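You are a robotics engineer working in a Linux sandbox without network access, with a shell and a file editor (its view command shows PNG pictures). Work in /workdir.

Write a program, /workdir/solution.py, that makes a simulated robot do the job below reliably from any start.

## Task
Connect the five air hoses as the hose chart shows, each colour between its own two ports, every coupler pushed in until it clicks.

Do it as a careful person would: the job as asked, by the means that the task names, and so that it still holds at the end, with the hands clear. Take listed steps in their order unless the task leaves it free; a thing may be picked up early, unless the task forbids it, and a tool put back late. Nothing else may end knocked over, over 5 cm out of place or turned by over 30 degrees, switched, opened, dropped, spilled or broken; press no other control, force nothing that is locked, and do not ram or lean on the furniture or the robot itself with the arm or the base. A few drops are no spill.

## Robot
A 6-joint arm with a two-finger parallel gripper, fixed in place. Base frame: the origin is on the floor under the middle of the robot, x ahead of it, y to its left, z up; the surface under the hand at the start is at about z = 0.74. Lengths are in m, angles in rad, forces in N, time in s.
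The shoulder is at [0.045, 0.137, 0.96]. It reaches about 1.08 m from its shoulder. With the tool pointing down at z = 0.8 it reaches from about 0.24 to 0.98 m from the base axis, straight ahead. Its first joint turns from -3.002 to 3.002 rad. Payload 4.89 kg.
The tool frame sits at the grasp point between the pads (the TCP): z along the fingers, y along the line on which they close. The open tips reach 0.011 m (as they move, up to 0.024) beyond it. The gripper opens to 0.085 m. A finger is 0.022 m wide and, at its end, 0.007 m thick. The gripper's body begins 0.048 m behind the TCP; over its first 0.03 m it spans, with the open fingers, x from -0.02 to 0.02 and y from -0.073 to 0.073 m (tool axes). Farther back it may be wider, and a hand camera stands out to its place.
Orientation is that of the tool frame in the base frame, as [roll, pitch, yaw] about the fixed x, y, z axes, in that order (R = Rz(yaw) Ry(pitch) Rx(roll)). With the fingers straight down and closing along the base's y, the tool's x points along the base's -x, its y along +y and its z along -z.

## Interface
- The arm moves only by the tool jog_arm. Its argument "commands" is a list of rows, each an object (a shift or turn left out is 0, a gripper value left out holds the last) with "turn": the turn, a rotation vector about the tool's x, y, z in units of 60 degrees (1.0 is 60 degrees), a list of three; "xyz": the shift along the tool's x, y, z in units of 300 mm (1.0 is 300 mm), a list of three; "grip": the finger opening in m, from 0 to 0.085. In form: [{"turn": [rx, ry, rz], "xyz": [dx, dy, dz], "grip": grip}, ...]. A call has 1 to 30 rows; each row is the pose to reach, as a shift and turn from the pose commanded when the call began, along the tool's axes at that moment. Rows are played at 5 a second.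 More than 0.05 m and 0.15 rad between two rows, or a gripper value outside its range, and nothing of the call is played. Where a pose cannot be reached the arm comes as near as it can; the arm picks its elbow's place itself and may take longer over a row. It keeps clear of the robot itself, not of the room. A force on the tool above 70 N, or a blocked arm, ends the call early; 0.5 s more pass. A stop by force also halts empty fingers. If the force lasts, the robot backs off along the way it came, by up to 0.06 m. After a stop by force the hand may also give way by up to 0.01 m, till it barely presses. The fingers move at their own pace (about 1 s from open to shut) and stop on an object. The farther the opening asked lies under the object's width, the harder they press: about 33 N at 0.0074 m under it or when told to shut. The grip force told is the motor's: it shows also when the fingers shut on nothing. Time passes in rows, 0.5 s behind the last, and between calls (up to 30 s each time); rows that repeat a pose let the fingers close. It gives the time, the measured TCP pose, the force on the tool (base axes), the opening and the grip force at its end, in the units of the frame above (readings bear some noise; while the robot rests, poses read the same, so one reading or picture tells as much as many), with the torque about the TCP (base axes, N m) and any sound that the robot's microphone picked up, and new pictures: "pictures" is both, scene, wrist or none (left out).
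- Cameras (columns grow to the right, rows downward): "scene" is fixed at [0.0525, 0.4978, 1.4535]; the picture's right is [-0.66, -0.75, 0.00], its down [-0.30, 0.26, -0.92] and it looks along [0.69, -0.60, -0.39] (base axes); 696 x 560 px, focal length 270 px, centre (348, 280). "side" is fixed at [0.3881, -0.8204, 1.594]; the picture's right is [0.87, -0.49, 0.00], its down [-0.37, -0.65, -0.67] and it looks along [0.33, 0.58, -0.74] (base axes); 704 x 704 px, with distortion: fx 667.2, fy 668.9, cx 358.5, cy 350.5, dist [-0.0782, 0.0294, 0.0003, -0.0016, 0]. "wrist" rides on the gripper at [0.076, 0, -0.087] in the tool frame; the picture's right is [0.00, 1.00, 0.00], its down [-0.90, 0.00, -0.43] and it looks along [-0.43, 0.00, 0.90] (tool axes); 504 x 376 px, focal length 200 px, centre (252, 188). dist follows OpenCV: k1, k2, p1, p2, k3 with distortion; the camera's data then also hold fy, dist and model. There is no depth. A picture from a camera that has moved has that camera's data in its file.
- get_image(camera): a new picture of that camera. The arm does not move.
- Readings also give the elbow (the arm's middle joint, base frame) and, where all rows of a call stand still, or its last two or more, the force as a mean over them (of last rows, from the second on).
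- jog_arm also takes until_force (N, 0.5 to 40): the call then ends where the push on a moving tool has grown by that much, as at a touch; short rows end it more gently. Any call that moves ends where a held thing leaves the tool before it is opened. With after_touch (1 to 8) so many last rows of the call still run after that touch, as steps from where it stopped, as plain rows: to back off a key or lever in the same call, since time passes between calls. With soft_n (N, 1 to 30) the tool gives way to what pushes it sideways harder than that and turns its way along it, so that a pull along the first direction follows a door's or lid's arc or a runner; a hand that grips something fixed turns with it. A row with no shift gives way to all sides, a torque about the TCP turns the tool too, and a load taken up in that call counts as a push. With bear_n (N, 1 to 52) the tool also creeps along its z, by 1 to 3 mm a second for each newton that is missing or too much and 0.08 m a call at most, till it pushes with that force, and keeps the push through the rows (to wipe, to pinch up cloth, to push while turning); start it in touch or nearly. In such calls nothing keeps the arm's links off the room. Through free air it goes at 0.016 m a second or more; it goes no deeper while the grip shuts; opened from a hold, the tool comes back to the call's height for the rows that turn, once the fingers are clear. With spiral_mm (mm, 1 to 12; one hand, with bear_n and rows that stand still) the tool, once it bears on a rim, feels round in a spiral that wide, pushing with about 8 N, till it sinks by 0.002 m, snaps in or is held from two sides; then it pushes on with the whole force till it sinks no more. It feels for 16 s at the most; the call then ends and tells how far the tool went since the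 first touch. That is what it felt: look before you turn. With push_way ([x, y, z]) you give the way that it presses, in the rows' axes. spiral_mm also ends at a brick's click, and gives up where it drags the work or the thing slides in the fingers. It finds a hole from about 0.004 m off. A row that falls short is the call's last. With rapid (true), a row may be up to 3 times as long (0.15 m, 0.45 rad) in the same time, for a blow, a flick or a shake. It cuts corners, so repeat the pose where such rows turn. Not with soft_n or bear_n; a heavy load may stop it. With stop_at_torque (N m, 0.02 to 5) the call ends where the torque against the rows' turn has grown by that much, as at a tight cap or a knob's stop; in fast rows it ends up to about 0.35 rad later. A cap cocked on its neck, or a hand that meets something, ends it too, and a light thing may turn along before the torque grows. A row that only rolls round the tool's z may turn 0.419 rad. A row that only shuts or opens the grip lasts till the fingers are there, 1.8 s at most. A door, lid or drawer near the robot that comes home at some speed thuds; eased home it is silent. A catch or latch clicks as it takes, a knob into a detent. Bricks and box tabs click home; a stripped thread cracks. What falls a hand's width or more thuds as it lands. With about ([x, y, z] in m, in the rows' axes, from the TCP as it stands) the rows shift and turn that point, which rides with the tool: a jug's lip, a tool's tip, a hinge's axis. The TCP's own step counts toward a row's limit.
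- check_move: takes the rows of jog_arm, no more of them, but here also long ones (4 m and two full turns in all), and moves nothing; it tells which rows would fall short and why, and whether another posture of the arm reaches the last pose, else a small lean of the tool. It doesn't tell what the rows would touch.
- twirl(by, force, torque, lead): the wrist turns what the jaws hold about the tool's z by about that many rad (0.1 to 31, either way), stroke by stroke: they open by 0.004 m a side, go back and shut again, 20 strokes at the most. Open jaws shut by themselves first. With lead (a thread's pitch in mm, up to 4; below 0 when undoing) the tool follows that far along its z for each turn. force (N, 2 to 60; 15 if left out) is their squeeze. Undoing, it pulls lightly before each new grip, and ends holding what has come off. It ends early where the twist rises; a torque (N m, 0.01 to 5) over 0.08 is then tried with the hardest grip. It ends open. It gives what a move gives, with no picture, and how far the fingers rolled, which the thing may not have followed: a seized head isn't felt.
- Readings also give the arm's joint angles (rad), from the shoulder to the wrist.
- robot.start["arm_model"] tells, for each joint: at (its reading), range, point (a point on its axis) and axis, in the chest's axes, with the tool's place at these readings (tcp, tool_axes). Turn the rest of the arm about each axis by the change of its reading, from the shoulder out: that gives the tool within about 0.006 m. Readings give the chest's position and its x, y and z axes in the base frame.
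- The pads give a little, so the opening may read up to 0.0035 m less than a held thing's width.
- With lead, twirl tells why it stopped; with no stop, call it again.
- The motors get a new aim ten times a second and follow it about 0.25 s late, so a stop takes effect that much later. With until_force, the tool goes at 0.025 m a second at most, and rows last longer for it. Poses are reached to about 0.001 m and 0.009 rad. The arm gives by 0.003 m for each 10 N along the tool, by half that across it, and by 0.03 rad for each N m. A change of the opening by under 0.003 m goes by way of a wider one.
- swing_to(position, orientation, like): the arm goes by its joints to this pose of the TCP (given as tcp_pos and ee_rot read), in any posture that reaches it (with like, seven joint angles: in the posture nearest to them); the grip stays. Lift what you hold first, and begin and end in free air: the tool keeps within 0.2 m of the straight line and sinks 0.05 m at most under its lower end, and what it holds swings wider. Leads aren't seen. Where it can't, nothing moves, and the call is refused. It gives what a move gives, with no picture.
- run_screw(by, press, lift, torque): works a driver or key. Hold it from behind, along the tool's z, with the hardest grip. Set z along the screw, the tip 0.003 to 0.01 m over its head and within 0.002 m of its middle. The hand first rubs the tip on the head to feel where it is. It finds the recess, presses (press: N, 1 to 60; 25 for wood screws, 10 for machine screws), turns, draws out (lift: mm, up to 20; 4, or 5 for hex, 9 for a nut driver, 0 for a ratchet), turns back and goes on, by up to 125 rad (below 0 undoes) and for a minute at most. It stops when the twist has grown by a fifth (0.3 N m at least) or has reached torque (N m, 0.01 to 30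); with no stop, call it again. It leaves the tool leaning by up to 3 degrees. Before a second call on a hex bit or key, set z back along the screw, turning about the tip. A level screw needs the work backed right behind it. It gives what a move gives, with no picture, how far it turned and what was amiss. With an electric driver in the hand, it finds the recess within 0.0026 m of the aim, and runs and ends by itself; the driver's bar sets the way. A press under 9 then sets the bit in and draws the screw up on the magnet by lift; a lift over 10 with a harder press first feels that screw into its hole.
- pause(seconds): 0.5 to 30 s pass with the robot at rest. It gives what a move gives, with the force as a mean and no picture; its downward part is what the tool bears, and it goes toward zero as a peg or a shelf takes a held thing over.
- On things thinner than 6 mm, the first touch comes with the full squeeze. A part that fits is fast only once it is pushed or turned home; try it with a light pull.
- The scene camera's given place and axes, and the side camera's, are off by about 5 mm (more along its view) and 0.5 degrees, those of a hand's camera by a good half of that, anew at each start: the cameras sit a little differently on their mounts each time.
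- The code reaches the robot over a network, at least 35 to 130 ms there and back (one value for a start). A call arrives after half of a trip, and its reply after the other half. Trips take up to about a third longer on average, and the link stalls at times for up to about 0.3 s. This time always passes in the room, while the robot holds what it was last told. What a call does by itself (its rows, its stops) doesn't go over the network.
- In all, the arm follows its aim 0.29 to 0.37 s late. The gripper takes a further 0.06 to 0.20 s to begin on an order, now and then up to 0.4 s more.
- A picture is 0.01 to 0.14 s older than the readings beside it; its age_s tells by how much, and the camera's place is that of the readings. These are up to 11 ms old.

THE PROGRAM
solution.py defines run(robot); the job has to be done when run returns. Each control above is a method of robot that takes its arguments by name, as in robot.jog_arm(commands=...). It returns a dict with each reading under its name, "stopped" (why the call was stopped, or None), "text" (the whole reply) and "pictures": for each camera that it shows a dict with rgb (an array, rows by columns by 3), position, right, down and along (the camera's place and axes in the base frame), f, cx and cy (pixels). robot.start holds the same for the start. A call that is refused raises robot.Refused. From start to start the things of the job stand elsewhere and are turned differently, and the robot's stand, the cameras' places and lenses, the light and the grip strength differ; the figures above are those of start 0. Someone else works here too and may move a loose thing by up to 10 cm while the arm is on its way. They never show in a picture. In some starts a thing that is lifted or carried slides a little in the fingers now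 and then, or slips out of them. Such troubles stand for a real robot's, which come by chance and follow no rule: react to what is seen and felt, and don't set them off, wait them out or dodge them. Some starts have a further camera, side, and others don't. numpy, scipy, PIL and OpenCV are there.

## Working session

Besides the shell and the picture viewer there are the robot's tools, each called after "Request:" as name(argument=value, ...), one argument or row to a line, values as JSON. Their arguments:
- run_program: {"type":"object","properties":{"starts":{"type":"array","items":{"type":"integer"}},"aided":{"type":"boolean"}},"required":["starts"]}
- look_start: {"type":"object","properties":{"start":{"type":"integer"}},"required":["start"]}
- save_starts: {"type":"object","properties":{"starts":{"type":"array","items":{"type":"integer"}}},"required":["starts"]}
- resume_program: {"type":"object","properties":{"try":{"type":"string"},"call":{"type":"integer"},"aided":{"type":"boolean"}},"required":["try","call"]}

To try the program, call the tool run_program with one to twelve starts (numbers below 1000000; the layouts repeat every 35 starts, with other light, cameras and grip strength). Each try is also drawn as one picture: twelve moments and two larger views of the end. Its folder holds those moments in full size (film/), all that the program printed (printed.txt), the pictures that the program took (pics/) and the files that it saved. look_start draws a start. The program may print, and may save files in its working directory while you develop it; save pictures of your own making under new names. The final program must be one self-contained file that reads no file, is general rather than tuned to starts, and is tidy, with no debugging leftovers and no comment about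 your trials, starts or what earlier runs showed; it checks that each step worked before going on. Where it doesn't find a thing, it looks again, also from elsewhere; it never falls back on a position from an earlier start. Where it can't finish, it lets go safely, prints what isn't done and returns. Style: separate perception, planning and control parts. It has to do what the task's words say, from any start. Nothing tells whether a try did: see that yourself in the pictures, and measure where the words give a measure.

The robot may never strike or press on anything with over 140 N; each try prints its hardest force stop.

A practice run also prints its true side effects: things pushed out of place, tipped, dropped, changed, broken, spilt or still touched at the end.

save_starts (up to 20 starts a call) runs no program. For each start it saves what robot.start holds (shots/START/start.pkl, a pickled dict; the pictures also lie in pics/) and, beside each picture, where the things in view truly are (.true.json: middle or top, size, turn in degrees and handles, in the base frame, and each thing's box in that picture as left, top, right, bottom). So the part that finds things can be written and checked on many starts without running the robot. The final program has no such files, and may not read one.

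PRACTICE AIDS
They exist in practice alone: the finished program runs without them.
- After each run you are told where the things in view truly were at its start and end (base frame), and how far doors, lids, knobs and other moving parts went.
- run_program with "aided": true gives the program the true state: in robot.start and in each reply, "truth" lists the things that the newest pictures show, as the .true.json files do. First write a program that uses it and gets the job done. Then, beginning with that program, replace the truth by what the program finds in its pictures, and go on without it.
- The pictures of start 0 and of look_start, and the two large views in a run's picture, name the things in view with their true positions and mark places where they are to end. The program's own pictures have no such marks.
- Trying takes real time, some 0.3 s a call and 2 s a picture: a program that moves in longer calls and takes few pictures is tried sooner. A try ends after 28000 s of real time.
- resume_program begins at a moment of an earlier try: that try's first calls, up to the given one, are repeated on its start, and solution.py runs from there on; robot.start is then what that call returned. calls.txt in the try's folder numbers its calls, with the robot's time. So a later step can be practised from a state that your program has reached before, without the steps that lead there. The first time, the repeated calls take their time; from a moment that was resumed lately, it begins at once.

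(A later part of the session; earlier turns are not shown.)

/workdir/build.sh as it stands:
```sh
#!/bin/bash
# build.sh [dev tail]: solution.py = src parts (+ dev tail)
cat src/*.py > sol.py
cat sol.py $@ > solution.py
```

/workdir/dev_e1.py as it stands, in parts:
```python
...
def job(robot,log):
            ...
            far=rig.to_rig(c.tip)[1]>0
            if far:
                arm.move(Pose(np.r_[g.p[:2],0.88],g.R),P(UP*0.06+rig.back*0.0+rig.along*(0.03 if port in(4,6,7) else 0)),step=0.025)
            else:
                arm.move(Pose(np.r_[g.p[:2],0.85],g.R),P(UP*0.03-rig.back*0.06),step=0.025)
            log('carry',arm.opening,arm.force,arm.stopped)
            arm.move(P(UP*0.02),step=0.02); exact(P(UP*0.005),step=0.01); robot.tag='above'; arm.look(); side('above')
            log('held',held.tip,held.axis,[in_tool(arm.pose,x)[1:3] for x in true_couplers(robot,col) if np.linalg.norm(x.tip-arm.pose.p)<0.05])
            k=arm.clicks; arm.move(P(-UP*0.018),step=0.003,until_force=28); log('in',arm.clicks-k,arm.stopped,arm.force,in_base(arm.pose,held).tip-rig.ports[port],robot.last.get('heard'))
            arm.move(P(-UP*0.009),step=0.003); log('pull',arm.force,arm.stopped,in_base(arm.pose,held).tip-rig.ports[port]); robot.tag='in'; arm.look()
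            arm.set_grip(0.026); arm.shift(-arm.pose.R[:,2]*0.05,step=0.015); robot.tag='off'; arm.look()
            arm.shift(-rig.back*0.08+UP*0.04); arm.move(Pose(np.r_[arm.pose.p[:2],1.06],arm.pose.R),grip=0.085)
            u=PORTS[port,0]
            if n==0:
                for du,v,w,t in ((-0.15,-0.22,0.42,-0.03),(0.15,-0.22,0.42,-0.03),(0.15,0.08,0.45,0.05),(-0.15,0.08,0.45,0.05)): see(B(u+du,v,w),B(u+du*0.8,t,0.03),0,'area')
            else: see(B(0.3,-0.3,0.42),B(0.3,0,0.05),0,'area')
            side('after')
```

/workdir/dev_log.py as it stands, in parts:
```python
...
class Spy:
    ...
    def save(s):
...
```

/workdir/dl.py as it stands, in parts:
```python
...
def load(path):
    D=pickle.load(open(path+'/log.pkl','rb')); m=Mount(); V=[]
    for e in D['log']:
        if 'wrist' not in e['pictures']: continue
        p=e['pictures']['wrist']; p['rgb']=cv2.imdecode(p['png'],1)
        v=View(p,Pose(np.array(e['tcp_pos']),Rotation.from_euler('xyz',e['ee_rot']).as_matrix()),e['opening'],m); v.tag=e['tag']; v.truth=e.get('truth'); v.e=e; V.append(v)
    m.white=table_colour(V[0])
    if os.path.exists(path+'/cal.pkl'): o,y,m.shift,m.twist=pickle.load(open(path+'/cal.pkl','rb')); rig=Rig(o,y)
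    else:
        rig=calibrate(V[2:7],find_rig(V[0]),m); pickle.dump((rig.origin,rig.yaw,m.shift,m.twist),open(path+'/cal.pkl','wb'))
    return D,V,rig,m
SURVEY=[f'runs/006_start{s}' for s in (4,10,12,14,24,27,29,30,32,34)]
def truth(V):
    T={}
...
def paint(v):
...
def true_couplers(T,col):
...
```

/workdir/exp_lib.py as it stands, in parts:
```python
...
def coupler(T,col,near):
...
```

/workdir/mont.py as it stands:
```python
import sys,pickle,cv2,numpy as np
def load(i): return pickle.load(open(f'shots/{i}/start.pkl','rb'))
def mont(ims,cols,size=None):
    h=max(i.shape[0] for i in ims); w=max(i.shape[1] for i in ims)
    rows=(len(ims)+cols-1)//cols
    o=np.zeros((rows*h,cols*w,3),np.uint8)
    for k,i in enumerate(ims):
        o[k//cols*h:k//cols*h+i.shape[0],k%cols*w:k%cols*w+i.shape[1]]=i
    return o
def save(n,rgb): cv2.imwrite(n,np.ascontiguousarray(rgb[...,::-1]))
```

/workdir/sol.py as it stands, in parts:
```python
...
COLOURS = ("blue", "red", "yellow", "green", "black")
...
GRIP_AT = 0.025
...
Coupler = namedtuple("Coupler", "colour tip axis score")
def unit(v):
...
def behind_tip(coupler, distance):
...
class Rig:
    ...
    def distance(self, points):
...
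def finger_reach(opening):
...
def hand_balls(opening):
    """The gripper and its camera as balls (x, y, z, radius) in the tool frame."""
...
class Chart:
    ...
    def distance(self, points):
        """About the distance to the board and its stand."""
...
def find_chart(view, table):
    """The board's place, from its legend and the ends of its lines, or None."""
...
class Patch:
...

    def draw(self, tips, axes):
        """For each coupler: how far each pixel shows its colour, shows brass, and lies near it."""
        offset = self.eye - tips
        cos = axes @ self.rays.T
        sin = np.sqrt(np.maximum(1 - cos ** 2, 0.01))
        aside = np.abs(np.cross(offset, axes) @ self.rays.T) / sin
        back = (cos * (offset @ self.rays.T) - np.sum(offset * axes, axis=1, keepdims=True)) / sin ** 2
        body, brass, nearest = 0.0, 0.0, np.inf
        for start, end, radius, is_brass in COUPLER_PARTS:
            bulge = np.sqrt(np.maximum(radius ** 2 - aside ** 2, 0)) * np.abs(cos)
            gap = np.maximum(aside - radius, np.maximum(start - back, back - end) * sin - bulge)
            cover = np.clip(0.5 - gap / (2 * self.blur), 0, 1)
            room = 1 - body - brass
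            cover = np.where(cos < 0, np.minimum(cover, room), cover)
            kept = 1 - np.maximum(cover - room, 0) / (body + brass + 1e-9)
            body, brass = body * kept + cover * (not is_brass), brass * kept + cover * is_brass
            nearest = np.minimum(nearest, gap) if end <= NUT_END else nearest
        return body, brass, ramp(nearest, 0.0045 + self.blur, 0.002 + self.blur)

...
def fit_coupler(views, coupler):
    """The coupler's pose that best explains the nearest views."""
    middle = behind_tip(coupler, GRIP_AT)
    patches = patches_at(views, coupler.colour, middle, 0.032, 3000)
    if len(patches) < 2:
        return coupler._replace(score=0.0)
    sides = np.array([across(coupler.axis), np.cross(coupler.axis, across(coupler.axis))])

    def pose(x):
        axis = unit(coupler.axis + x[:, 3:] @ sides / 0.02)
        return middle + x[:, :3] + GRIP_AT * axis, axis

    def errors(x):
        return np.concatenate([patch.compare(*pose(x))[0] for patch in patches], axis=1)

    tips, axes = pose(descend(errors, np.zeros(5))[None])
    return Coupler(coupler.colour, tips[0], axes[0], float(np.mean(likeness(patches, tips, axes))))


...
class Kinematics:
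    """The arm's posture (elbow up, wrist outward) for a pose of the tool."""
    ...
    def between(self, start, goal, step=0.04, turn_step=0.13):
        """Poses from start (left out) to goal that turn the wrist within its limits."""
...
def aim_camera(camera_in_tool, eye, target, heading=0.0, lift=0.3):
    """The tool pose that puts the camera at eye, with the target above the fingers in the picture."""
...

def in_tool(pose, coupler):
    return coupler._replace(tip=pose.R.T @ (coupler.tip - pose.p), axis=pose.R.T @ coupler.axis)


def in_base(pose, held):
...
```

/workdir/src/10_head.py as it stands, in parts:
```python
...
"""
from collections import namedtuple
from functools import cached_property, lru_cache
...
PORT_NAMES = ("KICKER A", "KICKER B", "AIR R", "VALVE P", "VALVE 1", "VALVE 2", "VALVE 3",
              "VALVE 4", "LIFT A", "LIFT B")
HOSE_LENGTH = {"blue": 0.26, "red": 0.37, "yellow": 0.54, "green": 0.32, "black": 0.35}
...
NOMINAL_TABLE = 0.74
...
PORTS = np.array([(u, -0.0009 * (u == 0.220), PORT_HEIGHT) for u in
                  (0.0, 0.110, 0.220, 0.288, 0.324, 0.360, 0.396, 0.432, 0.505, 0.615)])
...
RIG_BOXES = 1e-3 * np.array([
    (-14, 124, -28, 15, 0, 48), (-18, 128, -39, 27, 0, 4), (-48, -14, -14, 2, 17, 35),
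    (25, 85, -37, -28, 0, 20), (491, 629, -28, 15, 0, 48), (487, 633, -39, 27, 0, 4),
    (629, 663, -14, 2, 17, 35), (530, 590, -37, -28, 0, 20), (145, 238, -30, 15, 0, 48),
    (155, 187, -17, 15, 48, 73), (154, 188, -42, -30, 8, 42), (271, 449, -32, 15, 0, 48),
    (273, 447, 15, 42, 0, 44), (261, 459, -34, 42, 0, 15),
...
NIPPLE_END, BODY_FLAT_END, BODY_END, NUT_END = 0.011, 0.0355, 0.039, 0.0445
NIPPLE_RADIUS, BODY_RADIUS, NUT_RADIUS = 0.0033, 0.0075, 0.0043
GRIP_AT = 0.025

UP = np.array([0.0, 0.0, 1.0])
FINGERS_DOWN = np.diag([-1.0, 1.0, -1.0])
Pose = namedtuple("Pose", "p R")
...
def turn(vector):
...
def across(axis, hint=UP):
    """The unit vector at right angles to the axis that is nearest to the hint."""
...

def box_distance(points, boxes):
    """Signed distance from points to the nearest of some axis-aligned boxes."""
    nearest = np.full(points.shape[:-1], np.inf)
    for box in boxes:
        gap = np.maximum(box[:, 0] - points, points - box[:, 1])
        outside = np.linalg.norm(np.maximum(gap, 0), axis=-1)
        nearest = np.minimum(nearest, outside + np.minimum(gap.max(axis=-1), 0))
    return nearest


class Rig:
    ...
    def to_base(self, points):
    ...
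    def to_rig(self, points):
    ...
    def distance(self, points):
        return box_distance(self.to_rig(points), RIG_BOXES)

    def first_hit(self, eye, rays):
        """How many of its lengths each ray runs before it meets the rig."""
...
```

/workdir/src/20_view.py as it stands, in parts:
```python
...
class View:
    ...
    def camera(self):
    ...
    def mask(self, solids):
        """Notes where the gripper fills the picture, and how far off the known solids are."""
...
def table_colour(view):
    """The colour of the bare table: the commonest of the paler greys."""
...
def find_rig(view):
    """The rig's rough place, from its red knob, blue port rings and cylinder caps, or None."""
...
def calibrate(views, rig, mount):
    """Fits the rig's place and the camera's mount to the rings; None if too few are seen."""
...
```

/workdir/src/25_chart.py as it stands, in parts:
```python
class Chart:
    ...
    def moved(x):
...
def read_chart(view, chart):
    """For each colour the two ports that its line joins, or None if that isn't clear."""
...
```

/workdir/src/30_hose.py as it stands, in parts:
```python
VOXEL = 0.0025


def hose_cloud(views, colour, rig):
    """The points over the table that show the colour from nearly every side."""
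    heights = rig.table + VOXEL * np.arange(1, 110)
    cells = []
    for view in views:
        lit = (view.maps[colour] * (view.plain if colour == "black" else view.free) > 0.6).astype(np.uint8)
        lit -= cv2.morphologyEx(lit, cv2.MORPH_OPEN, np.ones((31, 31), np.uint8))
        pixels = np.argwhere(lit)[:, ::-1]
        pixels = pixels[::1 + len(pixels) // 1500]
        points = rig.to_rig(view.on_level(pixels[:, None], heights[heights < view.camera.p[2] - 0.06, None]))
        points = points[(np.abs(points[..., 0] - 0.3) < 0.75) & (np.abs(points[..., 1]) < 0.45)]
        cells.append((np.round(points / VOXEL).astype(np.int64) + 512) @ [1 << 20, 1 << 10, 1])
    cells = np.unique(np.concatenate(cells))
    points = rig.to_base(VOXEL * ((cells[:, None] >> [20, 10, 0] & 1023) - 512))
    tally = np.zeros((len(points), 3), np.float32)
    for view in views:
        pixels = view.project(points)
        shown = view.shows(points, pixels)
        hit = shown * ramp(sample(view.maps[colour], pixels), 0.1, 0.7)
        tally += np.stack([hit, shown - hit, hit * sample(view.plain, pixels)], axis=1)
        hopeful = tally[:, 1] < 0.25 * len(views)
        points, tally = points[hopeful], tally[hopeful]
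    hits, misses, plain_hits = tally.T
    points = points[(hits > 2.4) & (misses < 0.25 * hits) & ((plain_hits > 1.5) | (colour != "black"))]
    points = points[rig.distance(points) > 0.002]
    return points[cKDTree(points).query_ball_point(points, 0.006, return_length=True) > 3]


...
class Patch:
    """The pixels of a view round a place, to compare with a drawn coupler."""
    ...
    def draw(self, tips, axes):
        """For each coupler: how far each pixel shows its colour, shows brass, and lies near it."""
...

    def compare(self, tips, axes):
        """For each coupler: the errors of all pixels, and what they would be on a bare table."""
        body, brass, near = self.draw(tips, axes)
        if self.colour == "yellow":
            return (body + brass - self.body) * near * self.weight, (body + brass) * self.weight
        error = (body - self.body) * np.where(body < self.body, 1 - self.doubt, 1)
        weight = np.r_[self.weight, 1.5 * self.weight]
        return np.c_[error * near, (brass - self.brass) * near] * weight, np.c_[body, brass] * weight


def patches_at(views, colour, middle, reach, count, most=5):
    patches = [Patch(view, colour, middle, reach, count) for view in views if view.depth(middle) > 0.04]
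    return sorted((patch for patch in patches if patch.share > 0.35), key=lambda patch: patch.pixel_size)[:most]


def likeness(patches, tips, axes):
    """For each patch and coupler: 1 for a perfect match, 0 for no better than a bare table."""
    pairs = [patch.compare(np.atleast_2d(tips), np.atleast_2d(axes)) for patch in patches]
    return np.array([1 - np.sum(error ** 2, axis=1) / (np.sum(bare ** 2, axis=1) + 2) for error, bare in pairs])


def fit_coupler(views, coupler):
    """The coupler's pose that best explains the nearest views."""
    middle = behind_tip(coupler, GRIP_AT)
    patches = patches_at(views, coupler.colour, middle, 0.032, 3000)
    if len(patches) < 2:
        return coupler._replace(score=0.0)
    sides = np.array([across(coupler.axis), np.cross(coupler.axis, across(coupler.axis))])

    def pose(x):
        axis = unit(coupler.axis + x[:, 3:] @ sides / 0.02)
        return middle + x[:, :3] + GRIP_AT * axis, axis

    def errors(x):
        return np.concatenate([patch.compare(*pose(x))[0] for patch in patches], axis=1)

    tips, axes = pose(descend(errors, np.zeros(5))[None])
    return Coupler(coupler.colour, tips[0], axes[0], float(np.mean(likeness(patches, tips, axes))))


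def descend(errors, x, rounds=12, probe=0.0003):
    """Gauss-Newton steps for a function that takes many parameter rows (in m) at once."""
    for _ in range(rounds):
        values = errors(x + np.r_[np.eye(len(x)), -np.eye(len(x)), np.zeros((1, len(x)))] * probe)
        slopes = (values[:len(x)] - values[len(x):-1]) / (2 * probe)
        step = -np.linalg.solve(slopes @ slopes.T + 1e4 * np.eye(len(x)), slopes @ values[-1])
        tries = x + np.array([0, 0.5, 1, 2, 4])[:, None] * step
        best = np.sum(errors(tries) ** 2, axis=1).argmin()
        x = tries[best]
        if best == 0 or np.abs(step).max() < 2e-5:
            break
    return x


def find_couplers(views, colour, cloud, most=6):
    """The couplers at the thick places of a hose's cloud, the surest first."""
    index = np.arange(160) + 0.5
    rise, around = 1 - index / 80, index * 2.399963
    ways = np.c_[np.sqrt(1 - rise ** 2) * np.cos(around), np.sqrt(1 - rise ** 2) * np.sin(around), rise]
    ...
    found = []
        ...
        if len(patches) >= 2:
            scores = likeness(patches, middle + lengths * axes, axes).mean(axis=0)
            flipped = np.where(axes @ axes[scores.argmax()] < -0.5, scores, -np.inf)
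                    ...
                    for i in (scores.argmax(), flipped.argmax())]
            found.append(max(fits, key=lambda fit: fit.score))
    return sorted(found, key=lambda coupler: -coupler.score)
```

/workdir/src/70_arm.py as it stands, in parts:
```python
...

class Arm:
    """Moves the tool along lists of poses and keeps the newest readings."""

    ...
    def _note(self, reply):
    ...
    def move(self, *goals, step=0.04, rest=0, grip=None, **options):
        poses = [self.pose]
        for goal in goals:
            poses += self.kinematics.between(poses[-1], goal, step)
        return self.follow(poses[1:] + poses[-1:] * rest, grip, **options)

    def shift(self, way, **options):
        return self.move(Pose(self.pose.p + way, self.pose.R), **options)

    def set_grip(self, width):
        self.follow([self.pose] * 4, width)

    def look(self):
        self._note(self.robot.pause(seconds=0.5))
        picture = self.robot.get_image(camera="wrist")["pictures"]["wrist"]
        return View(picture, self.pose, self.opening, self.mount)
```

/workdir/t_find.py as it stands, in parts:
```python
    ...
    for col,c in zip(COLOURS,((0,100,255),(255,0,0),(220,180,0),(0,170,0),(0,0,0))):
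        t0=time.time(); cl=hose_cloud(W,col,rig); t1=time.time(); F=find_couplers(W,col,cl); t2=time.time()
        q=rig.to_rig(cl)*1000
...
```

View /workdir/v/a.png

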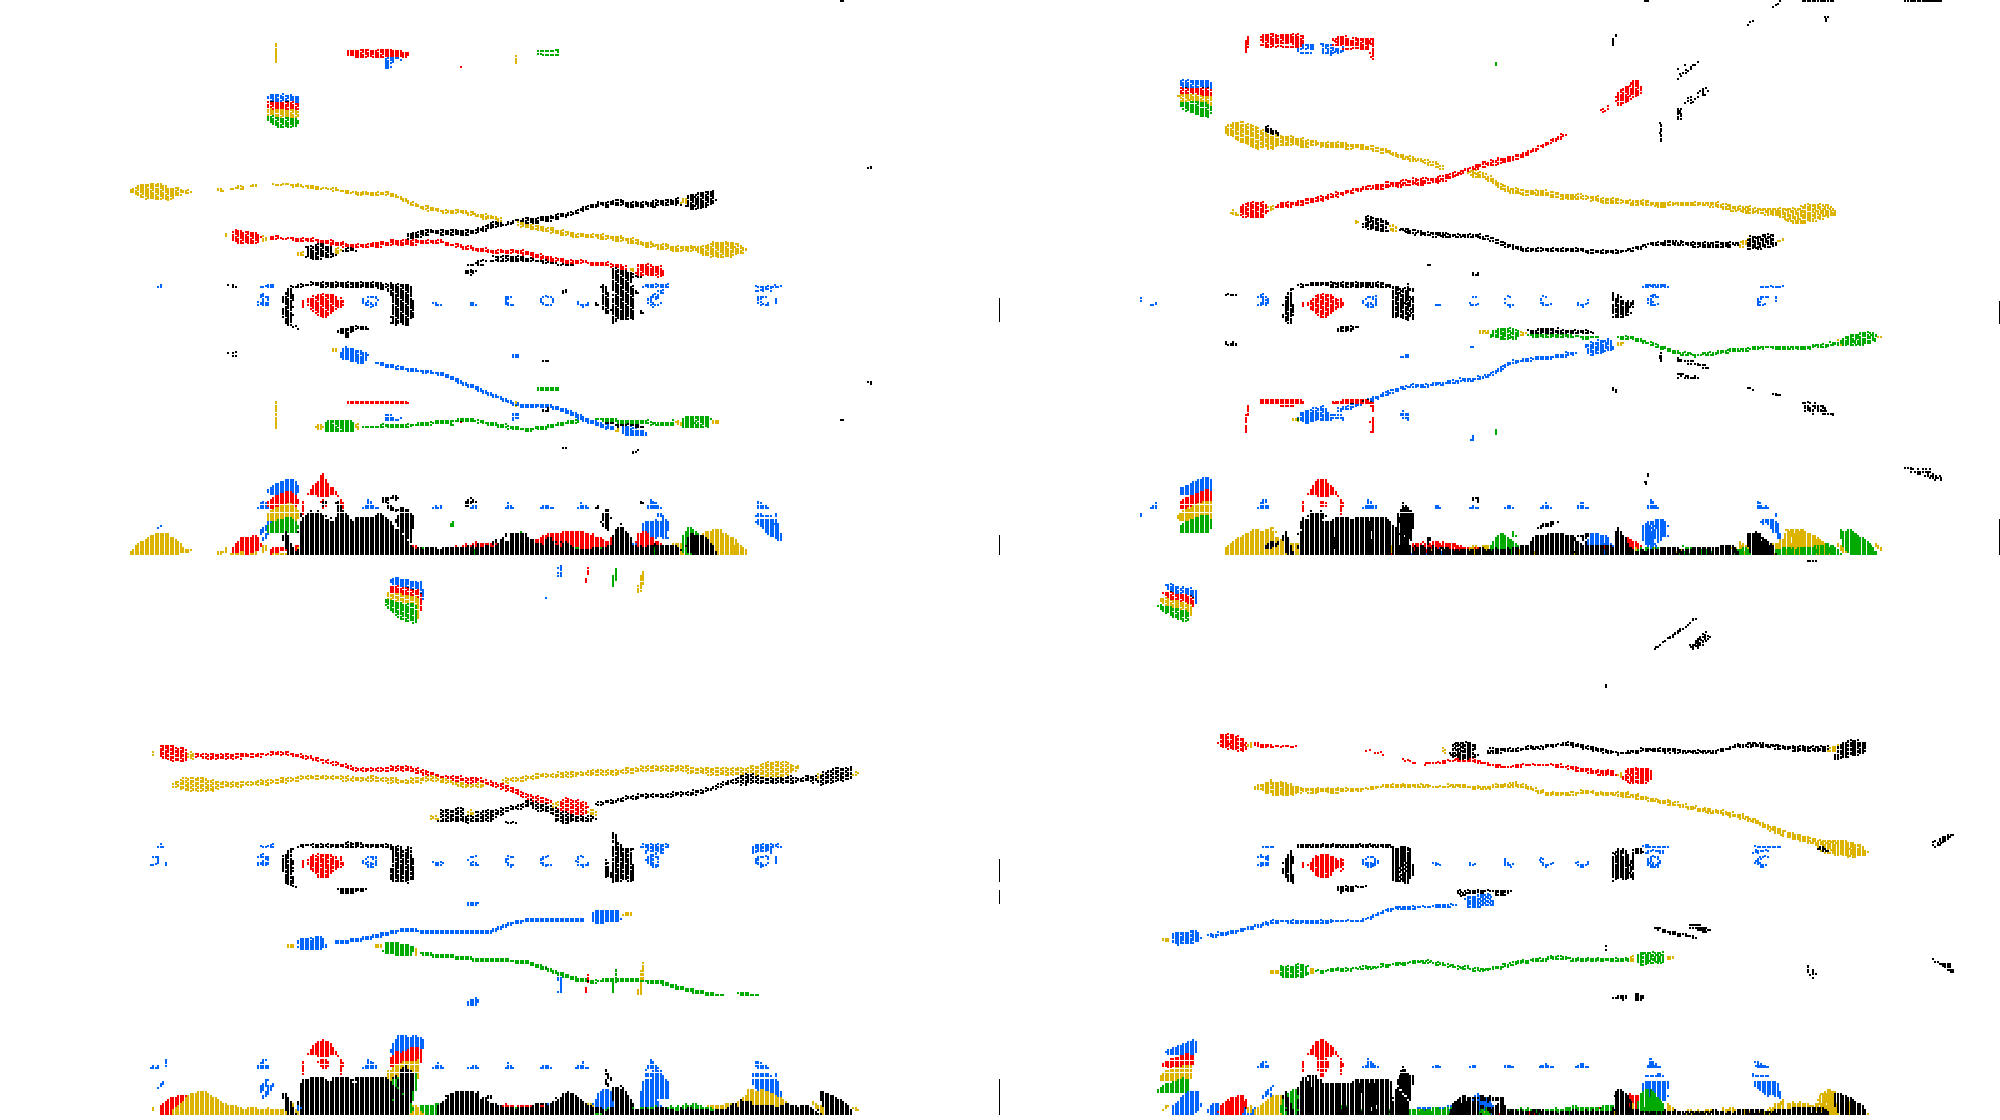

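```bash
cd /workdir; python - <<'EOF'
s=open('src/30_hose.py').read()
s=s.replace("def hose_cloud(views, colour, rig):","def hose_cloud(views, colour, rig, chart):")
s=s.replace("points = points[rig.distance(points) > 0.002]","points = points[(rig.distance(points) > 0.002) & ((chart.distance(points) > 0.015) | (points[:, 2] < rig.table + 0.016))]")
i=s.index("    def compare"); j=s.index("def patches_at")
s=s[:i]+'''    def compare(self, tips, axes):
        """By coupler, channel and pixel: the errors, and what they would be on a bare table."""
        body, brass, near = self.draw(tips, axes)
        if self.colour == "yellow":
            drawn, errors = [body + brass], [body + brass - self.body]
        else:
            drawn = [body, 1.5 * brass]
            errors = [(body - self.body) * np.where(body < self.body, 1 - self.doubt, 1), 1.5 * (brass - self.brass)]
        return np.stack(errors, axis=1) * (near * self.weight)[:, None], np.stack(drawn, axis=1) * self.weight


'''+s[j:]
i=s.index("def likeness"); j=s.index("def fit_coupler")
s=s[:i]+'''def likeness(patches, tips, axes):
    """For each coupler: 1 for a perfect match, 0 for no better than a bare table."""
    error, bare = sum(np.sum(np.square(patch.compare(np.atleast_2d(tips), np.atleast_2d(axes))), axis=-1)
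                      for patch in patches)
    return np.mean(1 - (error + 2) / (bare + 2), axis=1)


'''+s[j:]
s=s.replace("[patch.compare(*pose(x))[0] for patch in patches]","[patch.compare(*pose(x))[0].reshape(len(x), -1) for patch in patches]")
s=s.replace("float(np.mean(likeness(patches, tips, axes)))","likeness(patches, tips, axes)[0]")
s=s.replace("axes, axes).mean(axis=0)","axes, axes)")
s=s.replace('''            found.append(max(fits, key=lambda fit: fit.score))
''','''            best = max(fits, key=lambda fit: fit.score)
            if best.score > SURE and all(np.linalg.norm(best.tip - other.tip) > 0.008 for other in found):
                found.append(best)
                crowd[np.linalg.norm(cloud - behind_tip(best, GRIP_AT), axis=1) < 0.03] = 0
''')
s=s.replace("VOXEL = 0.0025\n","VOXEL = 0.0025\nSURE = 0.3\n").replace("most=6):\n    \"\"\"The couplers","most=9):\n    \"\"\"The couplers")
s+='''def fit_held(view, held):
    """Where the coupler sits between the pads (tool frame), starting from where it should."""
    R, middle = view.tool.R, behind_tip(held, GRIP_AT)
    patch = Patch(view, held.colour, view.tool.p + R @ middle, 0.04, 20000)
    sight = unit(middle - R.T @ (view.camera.p - view.tool.p))
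    ways = np.array([np.cross(sight, [0, 1, 0]), [0, 1, 0], sight])
    sides = np.array([np.cross(held.axis, [0, 1, 0]), [0, 1, 0]])

    def pose(x):
        axis = unit(held.axis + x[:, 3:] @ sides / 0.02)
        return middle + x[:, :3] @ ways + GRIP_AT * axis, axis

    def errors(x):
        tips, axes = pose(x)
        return np.c_[patch.compare(view.tool.p + tips @ R.T, axes @ R.T)[0].reshape(len(x), -1), x * STIFF]

    starts = np.outer(np.arange(-0.012, 0.0121, 0.002), [1, 0, 0, 0, 0])
    tips, axes = pose(descend(errors, starts[np.sum(errors(starts) ** 2, axis=1).argmin()])[None])
    return Coupler(held.colour, tips[0], axes[0], likeness([patch], view.tool.p + tips @ R.T, axes @ R.T)[0])
STIFF=np.array([100,1000,100,100,1000])


'''
open('src/30_hose.py','w').write(s)
EOF
./build.sh; sed -i 's/hose_cloud(W,col,rig)/hose_cloud(W,col,rig,chart)/' t_find.py; (python t_find.py 0 5 > /tmp/a.txt &  python t_find.py 5 10 > /tmp/b.txt; wait; cat /tmp/a.txt /tmp/b.txt | grep -v '^  [rg]' | cut -c1-150)
cat > t.py <<'EOF'
from dl import *
D,V,rig,m=load('runs/007_start0'); chart=find_chart(V[1],rig.table); ims=[]
for v in V:
    if v.tag in('lift','above'):
        v.mask([rig,chart])
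        C=[c for col in COLOURS for c in true_couplers(v.truth,col)]
        if not C: print('no truth'); continue
        c=min(C,key=lambda c:np.linalg.norm(behind_tip(c,.02)-v.tool.p-v.tool.R[:,2]*.02)); h=in_tool(v.tool,c); f=fit_held(v,h)
        side=np.cross(h.axis,[0,1,0])
        print(v.tag,c.colour,round(f.score,2),'along,side,y',np.round(np.array([h.axis,side,[0,1,0]])@(f.tip-h.tip)*1e3,1),'ang',round(np.degrees(f.axis@side),1))
        ims+=[cv2.resize(x[170:300,212:292],None,fx=3,fy=3) for x in (v.rgb,(paint(v)*(0.5+0.5*v.free[...,None])).astype(np.uint8))]
save('v/a.png',mont(ims,8))
EOF
python t.py
```

```text
runs/006_start4 mask 1.7
  blue 1683 2.6s 9.6s  [0.81 1.0mm 2d] [0.80 1.1mm 2d] (0.33)
  yellow 2377 0.7s 6.4s  [0.97 3.6mm 8d] [0.96 1.1mm 6d] [0.96 1.3mm 8d] (0.53) (0.50)
  black 7903 1.4s 8.5s  [0.79 1.2mm 4d] [0.76 1.7mm 6d] (0.68) (0.49) (0.36) (0.35) (0.31) (0.31)
runs/006_start10 mask 2.0
  blue 1887 1.8s 6.0s  [0.85 1.2mm 1d] [0.84 1.1mm 1d]
  yellow 3218 0.8s 7.5s  [0.95 1.3mm 5d] [0.92 1.9mm 5d] (0.80) (0.55) (0.43)
  black 6175 2.0s 6.9s  [0.76 1.1mm 5d] [0.74 1.9mm 6d] (0.48) (0.34) (0.31)
runs/006_start12 mask 1.9
  blue 2471 1.7s 11.4s  [0.84 0.9mm 1d] [0.81 0.8mm 1d] (0.34) (0.34) (0.33)
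  yellow 3249 1.0s 11.6s  [0.96 0.9mm 5d] [0.92 1.2mm 5d] (0.71) (0.71) (0.60) (0.54) (0.53)
  black 7263 1.5s 8.8s  [0.72 0.6mm 3d] [0.71 1.7mm 5d] (0.71) (0.52) (0.42) (0.36) (0.36) (0.32)
runs/006_start14 mask 1.9
  blue 1757 1.9s 3.2s  [0.83 1.1mm 1d] [0.76 0.7mm 3d]
  yellow 2380 0.8s 3.2s  [0.96 0.6mm 7d] [0.96 0.3mm 4d] (0.64)
  black 5048 1.3s 6.8s  [0.78 1.0mm 3d] [0.73 2.5mm 7d] (0.42) (0.38) (0.37) (0.36) (0.33) (0.32)
runs/006_start24 mask 2.2
  blue 1381 1.9s 2.1s  [0.79 0.3mm 2d] [0.69 1.2mm 2d]
  yellow 2087 1.5s 3.7s  [0.96 1.5mm 5d] [0.96 0.7mm 5d]
  black 3563 2.9s 8.5s  [0.79 2.3mm 8d] [0.77 2.3mm 6d] (0.44) (0.44) (0.43) (0.35) (0.30)
runs/006_start27 mask 1.6
  blue 1619 2.3s 3.7s  [0.80 0.6mm 2d] [0.77 1.2mm 1d]
  yellow 2560 1.6s 6.9s  [0.96 0.5mm 8d] [0.96 0.8mm 6d] (0.67) (0.52)
  black 7612 2.3s 7.6s  [0.77 1.5mm 7d] (0.56) (0.54) (0.50) (0.32) (0.30)
runs/006_start29 mask 1.8
  blue 1743 1.8s 6.1s  [0.84 0.4mm 1d] [0.83 1.0mm 1d]
  yellow 2362 1.6s 5.7s  [0.96 0.6mm 3d] [0.96 1.3mm 6d] (0.53)
  black 6747 1.3s 8.4s  [0.80 1.3mm 6d] [0.68 1.0mm 4d] (0.57) (0.46) (0.35) (0.33)
runs/006_start30 mask 2.0
  blue 1737 2.1s 5.1s  [0.83 1.2mm 0d] [0.80 1.1mm 1d]
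  yellow 3341 1.0s 11.1s  [0.97 0.8mm 6d] [0.96 0.9mm 5d] (0.64) (0.64) (0.60) (0.58) (0.52) (0.50)
  black 8865 2.9s 7.2s  [0.78 0.9mm 6d] (0.58) (0.44) (0.36) (0.35) (0.33)
runs/006_start32 mask 1.9
  blue 2064 2.7s 6.5s  [0.88 0.8mm 1d] [0.86 0.8mm 1d] (0.35)
  yellow 2977 1.5s 9.1s  [0.96 1.4mm 5d] [0.95 2.1mm 4d] (0.56) (0.53) (0.52) (0.51)
  black 5357 1.7s 7.6s  [0.79 1.3mm 3d] [0.76 0.8mm 5d] (0.41) (0.36) (0.36) (0.33) (0.32) (0.32)
runs/006_start34 mask 2.0
  blue 2148 1.6s 8.0s  [0.89 1.0mm 1d] [0.87 0.9mm 1d] (0.30)
  yellow 3294 1.5s 12.3s  [0.96 1.4mm 5d] [0.96 1.2mm 4d] [0.96 6.4mm 23d] (0.61) (0.61) (0.54) (0.52) (0.51)
  black 5254 4.7s 11.3s  [0.78 0.9mm 4d] [0.77 1.4mm 3d] (0.41) (0.36) (0.36) (0.35) (0.31)
lift red 0.89 along,side,y [-1.1  3.8 -0.7] ang 2.5
above red 0.95 along,side,y [-0.2  0.9  0.5] ang 0.1
lift red 0.95 along,side,y [ 0.4  0.8 -0.5] ang -0.4
above red 0.94 along,side,y [-0.5  1.   1.7] ang -0.4
lift yellow 0.99 along,side,y [-0.7  1.3  0.7] ang -0.0
above yellow 0.98 along,side,y [-0.1  0.9  1.7] ang -4.1
lift yellow 0.99 along,side,y [ 0.6  1.8 -0.1] ang -0.3
above yellow 0.98 along,side,y [-0.1  1.8  1.2] ang -3.0
lift green 0.95 along,side,y [0.6 2.7 0.6] ang 5.5
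above green 0.93 along,side,y [-0.4  1.4  1. ] ang 1.7
lift green 0.95 along,side,y [-1.6  1.  -0.2] ang 1.2
above green 0.94 along,side,y [-0.7  1.8 -0.3] ang 2.0
```

```bash
cd /workdir; python - <<'EOF'
s=open('src/30_hose.py').read()
s=s.replace("def draw(self, tips, axes):","def draw(self, tips, axes, swell):")
s=s.replace("cover = np.clip(0.5 - gap / (2 * self.blur), 0, 1)","cover = np.clip(0.5 - (gap - swell * self.pixel_size) / (2 * self.blur), 0, 1)")
s=s.replace("def compare(self, tips, axes):","def compare(self, tips, axes, swell=0.3):").replace("self.draw(tips, axes)","self.draw(tips, axes, swell)")
s=s.replace('''def likeness(patches, tips, axes):''','''def likeness(patches, *drawing):''')
s=s.replace('''np.sum(np.square(patch.compare(np.atleast_2d(tips), np.atleast_2d(axes))), axis=-1)
                      for patch in patches)''','''np.sum(np.square(patch.compare(*drawing)), axis=-1) for patch in patches)''')
s=s.replace('''        axis = unit(coupler.axis + x[:, 3:] @ sides / 0.02)
        return middle + x[:, :3] + GRIP_AT * axis, axis
''','''        axis = unit(coupler.axis + x[:, 3:5] @ sides / 0.02)
        return middle + x[:, :3] + GRIP_AT * axis, axis, 0.3 + np.clip(x[:, 5:] * 1e3, -0.8, 0.8)
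''')
s=s.replace('''    tips, axes = pose(descend(errors, np.zeros(5))[None])
    return Coupler(coupler.colour, tips[0], axes[0], likeness(patches, tips, axes)[0])
''','''    tips, axes, swell = pose(descend(errors, np.zeros(6))[None])
    global SW; SW=swell[0,0]
    return Coupler(coupler.colour, tips[0], axes[0], likeness(patches, tips, axes, swell)[0])
''')
s=s.replace('''        axis = unit(held.axis + x[:, 3:] @ sides / 0.02)
        return middle + x[:, :3] @ ways + GRIP_AT * axis, axis
''','''        axis = unit(held.axis + x[:, 3:5] @ sides / 0.02)
        tip = middle + x[:, :3] @ ways + GRIP_AT * axis
        return view.tool.p + tip @ R.T, axis @ R.T, 0.3 + np.clip(x[:, 5:] * 1e3, -1.2, 1.2)
''')
s=s.replace('''        tips, axes = pose(x)
        return np.c_[patch.compare(view.tool.p + tips @ R.T, axes @ R.T)[0].reshape(len(x), -1), x * STIFF]
''','''        return np.c_[patch.compare(*pose(x))[0].reshape(len(x), -1), x * STIFF]
''')
s=s.replace("[1, 0, 0, 0, 0])","np.eye(6)[0])").replace("100,1000])","100,1000,100])")
s=s.replace('''    tips, axes = pose(descend(errors, starts[np.sum(errors(starts) ** 2, axis=1).argmin()])[None])
    return Coupler(held.colour, tips[0], axes[0], likeness([patch], view.tool.p + tips @ R.T, axes @ R.T)[0])
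''','''    tips, axes, swell = pose(descend(errors, starts[np.sum(errors(starts) ** 2, axis=1).argmin()])[None])
    global SW; SW=swell[0,0]
    return in_tool(view.tool, Coupler(held.colour, tips[0], axes[0], likeness([patch], tips, axes, swell)[0]))
''')
open('src/30_hose.py','w').write(s)
EOF
./build.sh; sed -i "s/'ang',round(np.degrees(f.axis@side),1))/'ang',round(np.degrees(f.axis@side),1),round(sys.modules['sol'].SW,2))/" t.py; python t.py; cat > t2.py <<'EOF'
from dl import *
import sol
for p in SURVEY[:5]:
    D,V,rig,m=load(p); chart=find_chart(V[1],rig.table); W=V[7:16]; T=truth(V)
    for v in W: v.mask([rig,chart])
    s=''
    for col in COLOURS:
        for t in true_couplers(T,col)[:2]:
            f=fit_coupler(W,t)
            s+=f' {col[:2]}[{f.score:.2f} z{(behind_tip(f,.0195)[2]-rig.table)*1e3:.1f} t{np.degrees(f.axis[2]):.0f} s{sol.SW:.1f}]'
    print(s)
EOF
python t2.py
```

```text
lift red 0.89 along,side,y [-1.1  2.7 -0.7] ang 2.4 -0.17
above red 0.96 along,side,y [-0.3 -3.5  0.5] ang -0.1 -0.64
lift red 0.96 along,side,y [ 0.2 -2.4 -0.5] ang -0.6 -0.58
above red 0.96 along,side,y [-0.6 -4.   1.7] ang -1.2 -0.9
lift yellow 0.99 along,side,y [-0.8  0.   0.8] ang 0.5 -0.22
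above yellow 0.99 along,side,y [-0.2 -2.3  1.8] ang -3.5 -0.49
lift yellow 0.99 along,side,y [ 0.5  0.2 -0.1] ang 0.1 -0.26
above yellow 0.99 along,side,y [-0.2 -0.1  1.2] ang -2.7 -0.3
lift green 0.95 along,side,y [0.8 0.1 0.7] ang 3.7 -0.43
above green 0.94 along,side,y [-0.4 -2.3  1. ] ang 1.2 -0.69
lift green 0.96 along,side,y [-1.6 -2.1 -0.1] ang 1.7 -0.65
above green 0.95 along,side,y [-0.6 -1.6 -0.2] ang 2.5 -0.73
 bl[0.82 z7.9 t-0 s-0.4] bl[0.82 z7.8 t-5 s-0.3] re[0.90 z7.2 t-4 s-0.4] re[0.89 z8.7 t-11 s-0.3] ye[0.96 z6.4 t-7 s-0.1] ye[0.97 z7.0 t-7 s0.2] gr[0.92 z7.5 t-1 s-0.3] gr[0.90 z8.1 t-0 s-0.2] bl[0.76 z6.5 t-6 s0.0] bl[0.79 z7.3 t-4 s-0.2]
 bl[0.85 z7.6 t-1 s-0.3] bl[0.85 z7.5 t-0 s-0.2] re[0.90 z7.3 t-4 s-0.3] re[0.79 z8.3 t-6 s-0.5] ye[0.95 z7.5 t-9 s0.4] ye[0.96 z7.5 t-8 s0.2] gr[0.88 z7.4 t-1 s-0.1] gr[0.88 z7.1 t-1 s-0.2] bl[0.73 z7.2 t-6 s-0.2] bl[0.76 z6.9 t-5 s-0.2]
 bl[0.84 z7.8 t-0 s-0.2] bl[0.81 z7.8 t-0 s-0.3] re[0.87 z7.3 t-4 s-0.2] re[0.89 z7.2 t-3 s0.2] ye[0.96 z7.3 t-5 s0.1] ye[0.96 z7.2 t-8 s0.4] gr[0.90 z7.8 t-0 s-0.2] gr[0.90 z7.1 t-1 s-0.1] bl[0.74 z7.0 t-4 s0.2] bl[0.70 z5.9 t-5 s-0.1]
 bl[0.78 z8.1 t-2 s-0.5] bl[0.84 z8.5 t-2 s-0.4] re[0.88 z7.0 t-4 s-0.3] re[0.90 z7.2 t-1 s-0.3] ye[0.96 z7.0 t-7 s0.0] ye[0.96 z6.4 t-5 s0.1] gr[0.92 z8.2 t-2 s-0.2] gr[0.90 z7.6 t-2 s-0.2] bl[0.78 z6.9 t-1 s-0.1] bl[0.74 z5.0 t-5 s-0.3]
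 bl[0.80 z7.9 t-1 s-0.5] bl[0.72 z8.1 t-0 s-0.5] re[0.84 z7.0 t-6 s-0.5] re[0.88 z7.7 t-3 s-0.5] ye[0.95 z7.3 t-5 s-0.1] ye[0.96 z6.5 t-5 s0.1] gr[0.90 z8.5 t-3 s-0.3] gr[0.89 z7.6 t-2 s-0.3] bl[0.76 z6.5 t-6 s-0.4] bl[0.81 z6.5 t-5 s-0.4]
```

```bash
cd /workdir; python - <<'EOF'
s=open('src/30_hose.py').read()
s=s.replace("def draw(self, tips, axes, swell):","def draw(self, tips, axes):").replace("(gap - swell * self.pixel_size)","gap")
s=s.replace("def compare(self, tips, axes, swell=0.3):","def compare(self, tips, axes):").replace("self.draw(tips, axes, swell)","self.draw(tips, axes)")
s=s.replace("def likeness(patches, *drawing):","def likeness(patches, tips, axes):").replace("compare(*drawing)","compare(tips, axes)")
i=s.index("def fit_coupler"); j=s.index("def descend")
s=s[:i]+'''def is_sure(coupler):
    """Yellow is judged without the contrast of its brass ends, so it has to match better."""
    return coupler.score > (0.87 if coupler.colour == "yellow" else 0.6)


def fit_coupler(views, coupler):
    """The coupler's pose that best explains the nearest views."""
    middle = behind_tip(coupler, GRIP_AT)
    patches = patches_at(views, coupler.colour, middle, 0.032, 3000)
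    if len(patches) < 2:
        return coupler._replace(score=0.0)
    sides = np.array([across(coupler.axis), np.cross(coupler.axis, across(coupler.axis))])

    def pose(x):
        axis = unit(coupler.axis + x[:, 3:] @ sides / 0.02)
        return middle + x[:, :3] + GRIP_AT * axis, axis

    def errors(x):
        return np.concatenate([patch.compare(*pose(x))[0].reshape(len(x), -1) for patch in patches], axis=1)

    tips, axes = pose(descend(errors, np.zeros(5))[None])
    return Coupler(coupler.colour, tips[0], axes[0], likeness(patches, tips, axes)[0])


def match(view, coupler):
    """How well one view shows the coupler where it is said to be; 0 if it is hidden."""
    patches = patches_at([view], coupler.colour, behind_tip(coupler, GRIP_AT), 0.032, 3000)
    return likeness(patches, coupler.tip[None], coupler.axis[None])[0] if patches else 0.0


def settle(coupler, table):
    """The coupler laid exactly flat, if it seems to lie on the bare table."""
    middle = behind_tip(coupler, GRIP_AT)
    if middle[2] > table + BODY_RADIUS + 0.0013 or abs(coupler.axis[2]) > 0.14:
        return coupler
    axis = unit(coupler.axis * [1, 1, 0])
    return coupler._replace(tip=np.r_[middle[:2], table + BODY_RADIUS] + GRIP_AT * axis, axis=axis)


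'''+s[j:]
s=s.replace("SURE = 0.3\n","")
i=s.index("            best = max(fits")
s=s[:i]+'''            best = max(fits, key=lambda fit: fit.score)
            if is_sure(best):
                found.append(best)
                crowd[np.linalg.norm(cloud - behind_tip(best, GRIP_AT), axis=1) < 0.03] = 0
    found.sort(key=lambda coupler: -coupler.score)
    return [coupler for i, coupler in enumerate(found) if all(apart(coupler, other) > 0.014 for other in found[:i])]


def fit_held(view, held):
    """Where the coupler sits between the pads (tool frame), starting from where it should."""
    R, middle = view.tool.R, behind_tip(held, GRIP_AT)
    patch = Patch(view, held.colour, view.tool.p + R @ middle, 0.04, 20000)
    sight = unit(middle - R.T @ (view.camera.p - view.tool.p))
    ways = np.array([np.cross(sight, [0, 1, 0]), [0, 1, 0], sight])
    sides = np.array([np.cross(held.axis, [0, 1, 0]), [0, 1, 0]])
    stiffness = np.array([100, 1000, 1000, 300, 1000])

    def pose(x):
        axis = unit(held.axis + x[:, 3:] @ sides / 0.02)
        return view.tool.p + (middle + x[:, :3] @ ways + GRIP_AT * axis) @ R.T, axis @ R.T

    def errors(x):
        return np.c_[patch.compare(*pose(x))[0].reshape(len(x), -1), x * stiffness]

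    starts = np.outer(np.arange(-0.012, 0.0121, 0.002), np.eye(5)[0])
    tips, axes = pose(descend(errors, starts[np.sum(errors(starts) ** 2, axis=1).argmin()])[None])
    return in_tool(view.tool, Coupler(held.colour, tips[0], axes[0], likeness([patch], tips, axes)[0]))


'''
open('src/30_hose.py','w').write(s)

s=open('src/55_plan.py').read(); i=s.index("def in_tool"); tail=s[i:]; 
h=open('src/10_head.py').read()
h=h.replace("def box_distance(","def apart(one, other):\n    return np.linalg.norm(behind_tip(one, GRIP_AT) - behind_tip(other, GRIP_AT))\n\n\n"+tail+"def moved(pose, way):\n    return Pose(pose.p + way, pose.R)\n\n\ndef box_distance(")
h=h.replace('''        return box_distance(self.to_rig(points), RIG_BOXES)
''','''        local = self.to_rig(points)
        distance = box_distance(local, [np.c_[RIG_BOXES[..., 0].min(axis=0), RIG_BOXES[..., 1].max(axis=0)]])
        near = distance < 0.06
        distance[near] = box_distance(local[near], RIG_BOXES)
        return distance
''')
h=h.replace("GRIP_AT = 0.025\n","GRIP_AT = 0.025\nSEATED_DEPTH = 0.011\n").replace("import namedtuple","import Counter, namedtuple")
open('src/10_head.py','w').write(h)
c=open('src/25_chart.py').read().replace("moved(","nudged("); open('src/25_chart.py','w').write(c)
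EOF
cat > src/55_plan.py <<'EOF'
Grasp = namedtuple("Grasp", "cost coupler pose opening way_in")
Lay = namedtuple("Lay", "cost port spot")

TRAVEL_OPENING, HOLD_OPENING, RELEASE_OPENING = 0.028, 0.015, 0.024


def grip_pose(point, axis, side, slant, depth):
    """The tool pose that comes in from the side, at a slant to the axis.

    The pads' deepest corner passes the axis by depth; their foremost corner is level with the point.
    """
    z, x = np.cos(slant) * axis - np.sin(slant) * side, np.sin(slant) * axis + np.cos(slant) * side
    corner = point - 0.022 * np.sin(slant) * axis - depth * side
    return Pose(corner - finger_reach(HOLD_OPENING) * z + 0.011 * x, np.array([x, np.cross(z, x), z]).T)


def upright_pose(held, tip, side, tilt=np.zeros(3)):
    """The tool pose that stands the held coupler at tip, with the hand to that side."""
    hand_side = across(held.axis, np.array([0.0, 0.0, -1.0]))
    frame = np.array([held.axis, hand_side, np.cross(held.axis, hand_side)])
    R = turn(tilt) @ np.array([-UP, side, np.cross(-UP, side)]).T @ frame
    return Pose(tip - R @ held.tip, R)


class Scene:
    """What is known of the table: the solid things, the hoses and which ports are taken."""

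    def __init__(self, rig, chart, wiring):
        self.rig, self.chart, self.wiring = rig, chart, wiring
        self.seated, self.clouds = set(), {}

    def ends_in(self, colour):
        return [port for port in self.wiring[colour] if port in self.seated]

    def ends_out(self, colour):
        return [port for port in self.wiring[colour] if port not in self.seated]

    def seated_coupler(self, colour, port):
        return Coupler(colour, self.rig.ports[port] - SEATED_DEPTH * UP, -UP, 1.0)

    def nut(self, port):
        return self.rig.ports[port] + (NUT_END - SEATED_DEPTH) * UP

    def side_of(self, point):
        """1 on the chart's side of the row, -1 on the robot's."""
        return 1 if self.rig.to_rig(point)[1] > 0 else -1

    def distance(self, points):
        """The distance to the nearest solid thing on the table."""
        posts = [PORTS[port][:, None] + [[-0.008, 0.008], [-0.008, 0.008], [0, 0.033]] for port in self.seated]
        return np.min([self.rig.distance(points), self.chart.distance(points),
                       box_distance(self.rig.to_rig(points), np.array(posts))], axis=0)

    def arch(self, colour):
        """About where a connected hose runs."""
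        first, last = map(self.nut, self.wiring[colour])
        height = np.sqrt(2 * (HOSE_LENGTH[colour] / np.pi) ** 2 - np.sum((last - first) ** 2) / 4)
        angle = np.linspace(0, np.pi, 80)[:, None]
        return (first + last) / 2 + (last - first) / 2 * np.cos(angle) + height * UP * np.sin(angle)

    def hoses(self, without=None):
        """A search tree of the points of all hoses but one."""
        parts = [np.full((1, 3), 9.0)]
        for colour in set(COLOURS) - {without}:
            cloud = self.clouds.get(colour, np.zeros((0, 3)))
            parts.append(cloud[self.rig.distance(cloud) > 0.012] if self.ends_out(colour) else self.arch(colour))
        return cKDTree(np.concatenate(parts))


class Planner:
    """Finds poses and ways for the hand that keep clear of the scene."""

    def __init__(self, kinematics, camera_in_tool, scene):
        self.kinematics, self.camera_in_tool, self.scene = kinematics, camera_in_tool, scene

    def room(self, poses, opening, hoses, held=None):
        """For each pose, the gap to anything solid (-1 out of reach) and the gap to the hoses."""
        balls = hand_balls(opening)
        if held is not None:
            stations = [0.003, 0.008, 0.018, 0.03]
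            balls = np.r_[balls, np.c_[behind_tip(held, stations), [0.003, 0.003, 0.008, 0.008]]]
        joints = [self.kinematics.joints(pose) for pose in poses]
        solid, soft = np.full(len(poses), -1.0), np.zeros(len(poses))
        able = [i for i, found in enumerate(joints) if found is not None]
        if able:
            elbow, end, bend, centre = np.array([joints[i] for i in able]).transpose(1, 0, 2)
            links = np.stack([centre, bend, (bend + end) / 2, end, 0.75 * end + 0.25 * elbow], axis=1)
            points = np.concatenate([[poses[i].p + balls[:, :3] @ poses[i].R.T for i in able], links], axis=1)
            radii = np.r_[balls[:, 3], [0.055] * links.shape[1]]
            gaps = np.minimum(self.scene.distance(points), points[..., 2] - self.scene.rig.table + 0.001)
            solid[able] = (gaps - radii).min(axis=1)
            soft[able] = (hoses.query(points, distance_upper_bound=0.08)[0] - radii).min(axis=1)
        return solid, soft

    def route(self, start, goal, opening, held=None, allowed=None):
        """The cost and the waypoints of the best way from start to goal, or None."""
        back, hoses = self.scene.rig.back, self.scene.hoses(held and held.colour)

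        def exits(pose):
            steps = [0.05 * UP, 0.12 * UP, 0.2 * UP, 0.3 * UP, -0.08 * pose.R[:, 2], -0.16 * pose.R[:, 2],
                     0.04 * UP - 0.06 * back, 0.12 * UP - 0.12 * back, 0.28 * UP - 0.12 * back]
            return [(0.0, pose)] + [(leg(pose, moved(pose, step)), moved(pose, step)) for step in steps]

        def leg(first, last):
            poses = self.kinematics.between(first, last, 0.012)
            solid, soft = self.room(poses, opening, hoses, held)
            places = np.array([pose.p for pose in poses])
            away = np.linalg.norm(places - np.array([start.p, goal.p])[:, None], axis=2)
            margin = np.minimum(0.02, (np.minimum(end_gaps, 0.02)[:, None] - 0.002 + 0.12 * away).min(axis=0))
            if np.any(solid < margin) or (allowed and not all(map(allowed, poses))):
                return np.inf
            return np.linalg.norm(last.p - first.p) + 3 * np.clip(0.015 - soft, 0, 0.04).sum()

        end_gaps = np.maximum(self.room([start, goal], opening, hoses, held)[0], 0)
        pairs = sorted(((out + home, np.linalg.norm(last.p - first.p), first, last)
                        for out, first in exits(start) for home, last in exits(goal)), key=lambda e: e[0] + e[1])
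        best = (np.inf, None)
        for cost, length, first, last in pairs:
            if cost + length >= best[0] - 0.02:
                break
            best = min(best, (cost + leg(first, last), [first, last, goal]), key=lambda e: e[0])
        return best if best[0] < np.inf else None

    def view_pose(self, eye, target):
        """A clear pose that looks at the target from eye, or from nearer to the robot; or None."""
        inward = unit((self.kinematics.shoulder - eye) * [1, 1, 0])
        poses = [aim_camera(self.camera_in_tool, eye + pull * inward, target) for pull in np.arange(0, 0.4, 0.02)]
        solid, soft = self.room(poses, TRAVEL_OPENING, self.scene.hoses())
        return next((pose for pose, gap in zip(poses, np.minimum(solid, soft)) if gap > 0.02), None)

    def views_round(self, target, distance, count, twist=0.0):
        """Clear poses that see the target from well-spread sides."""
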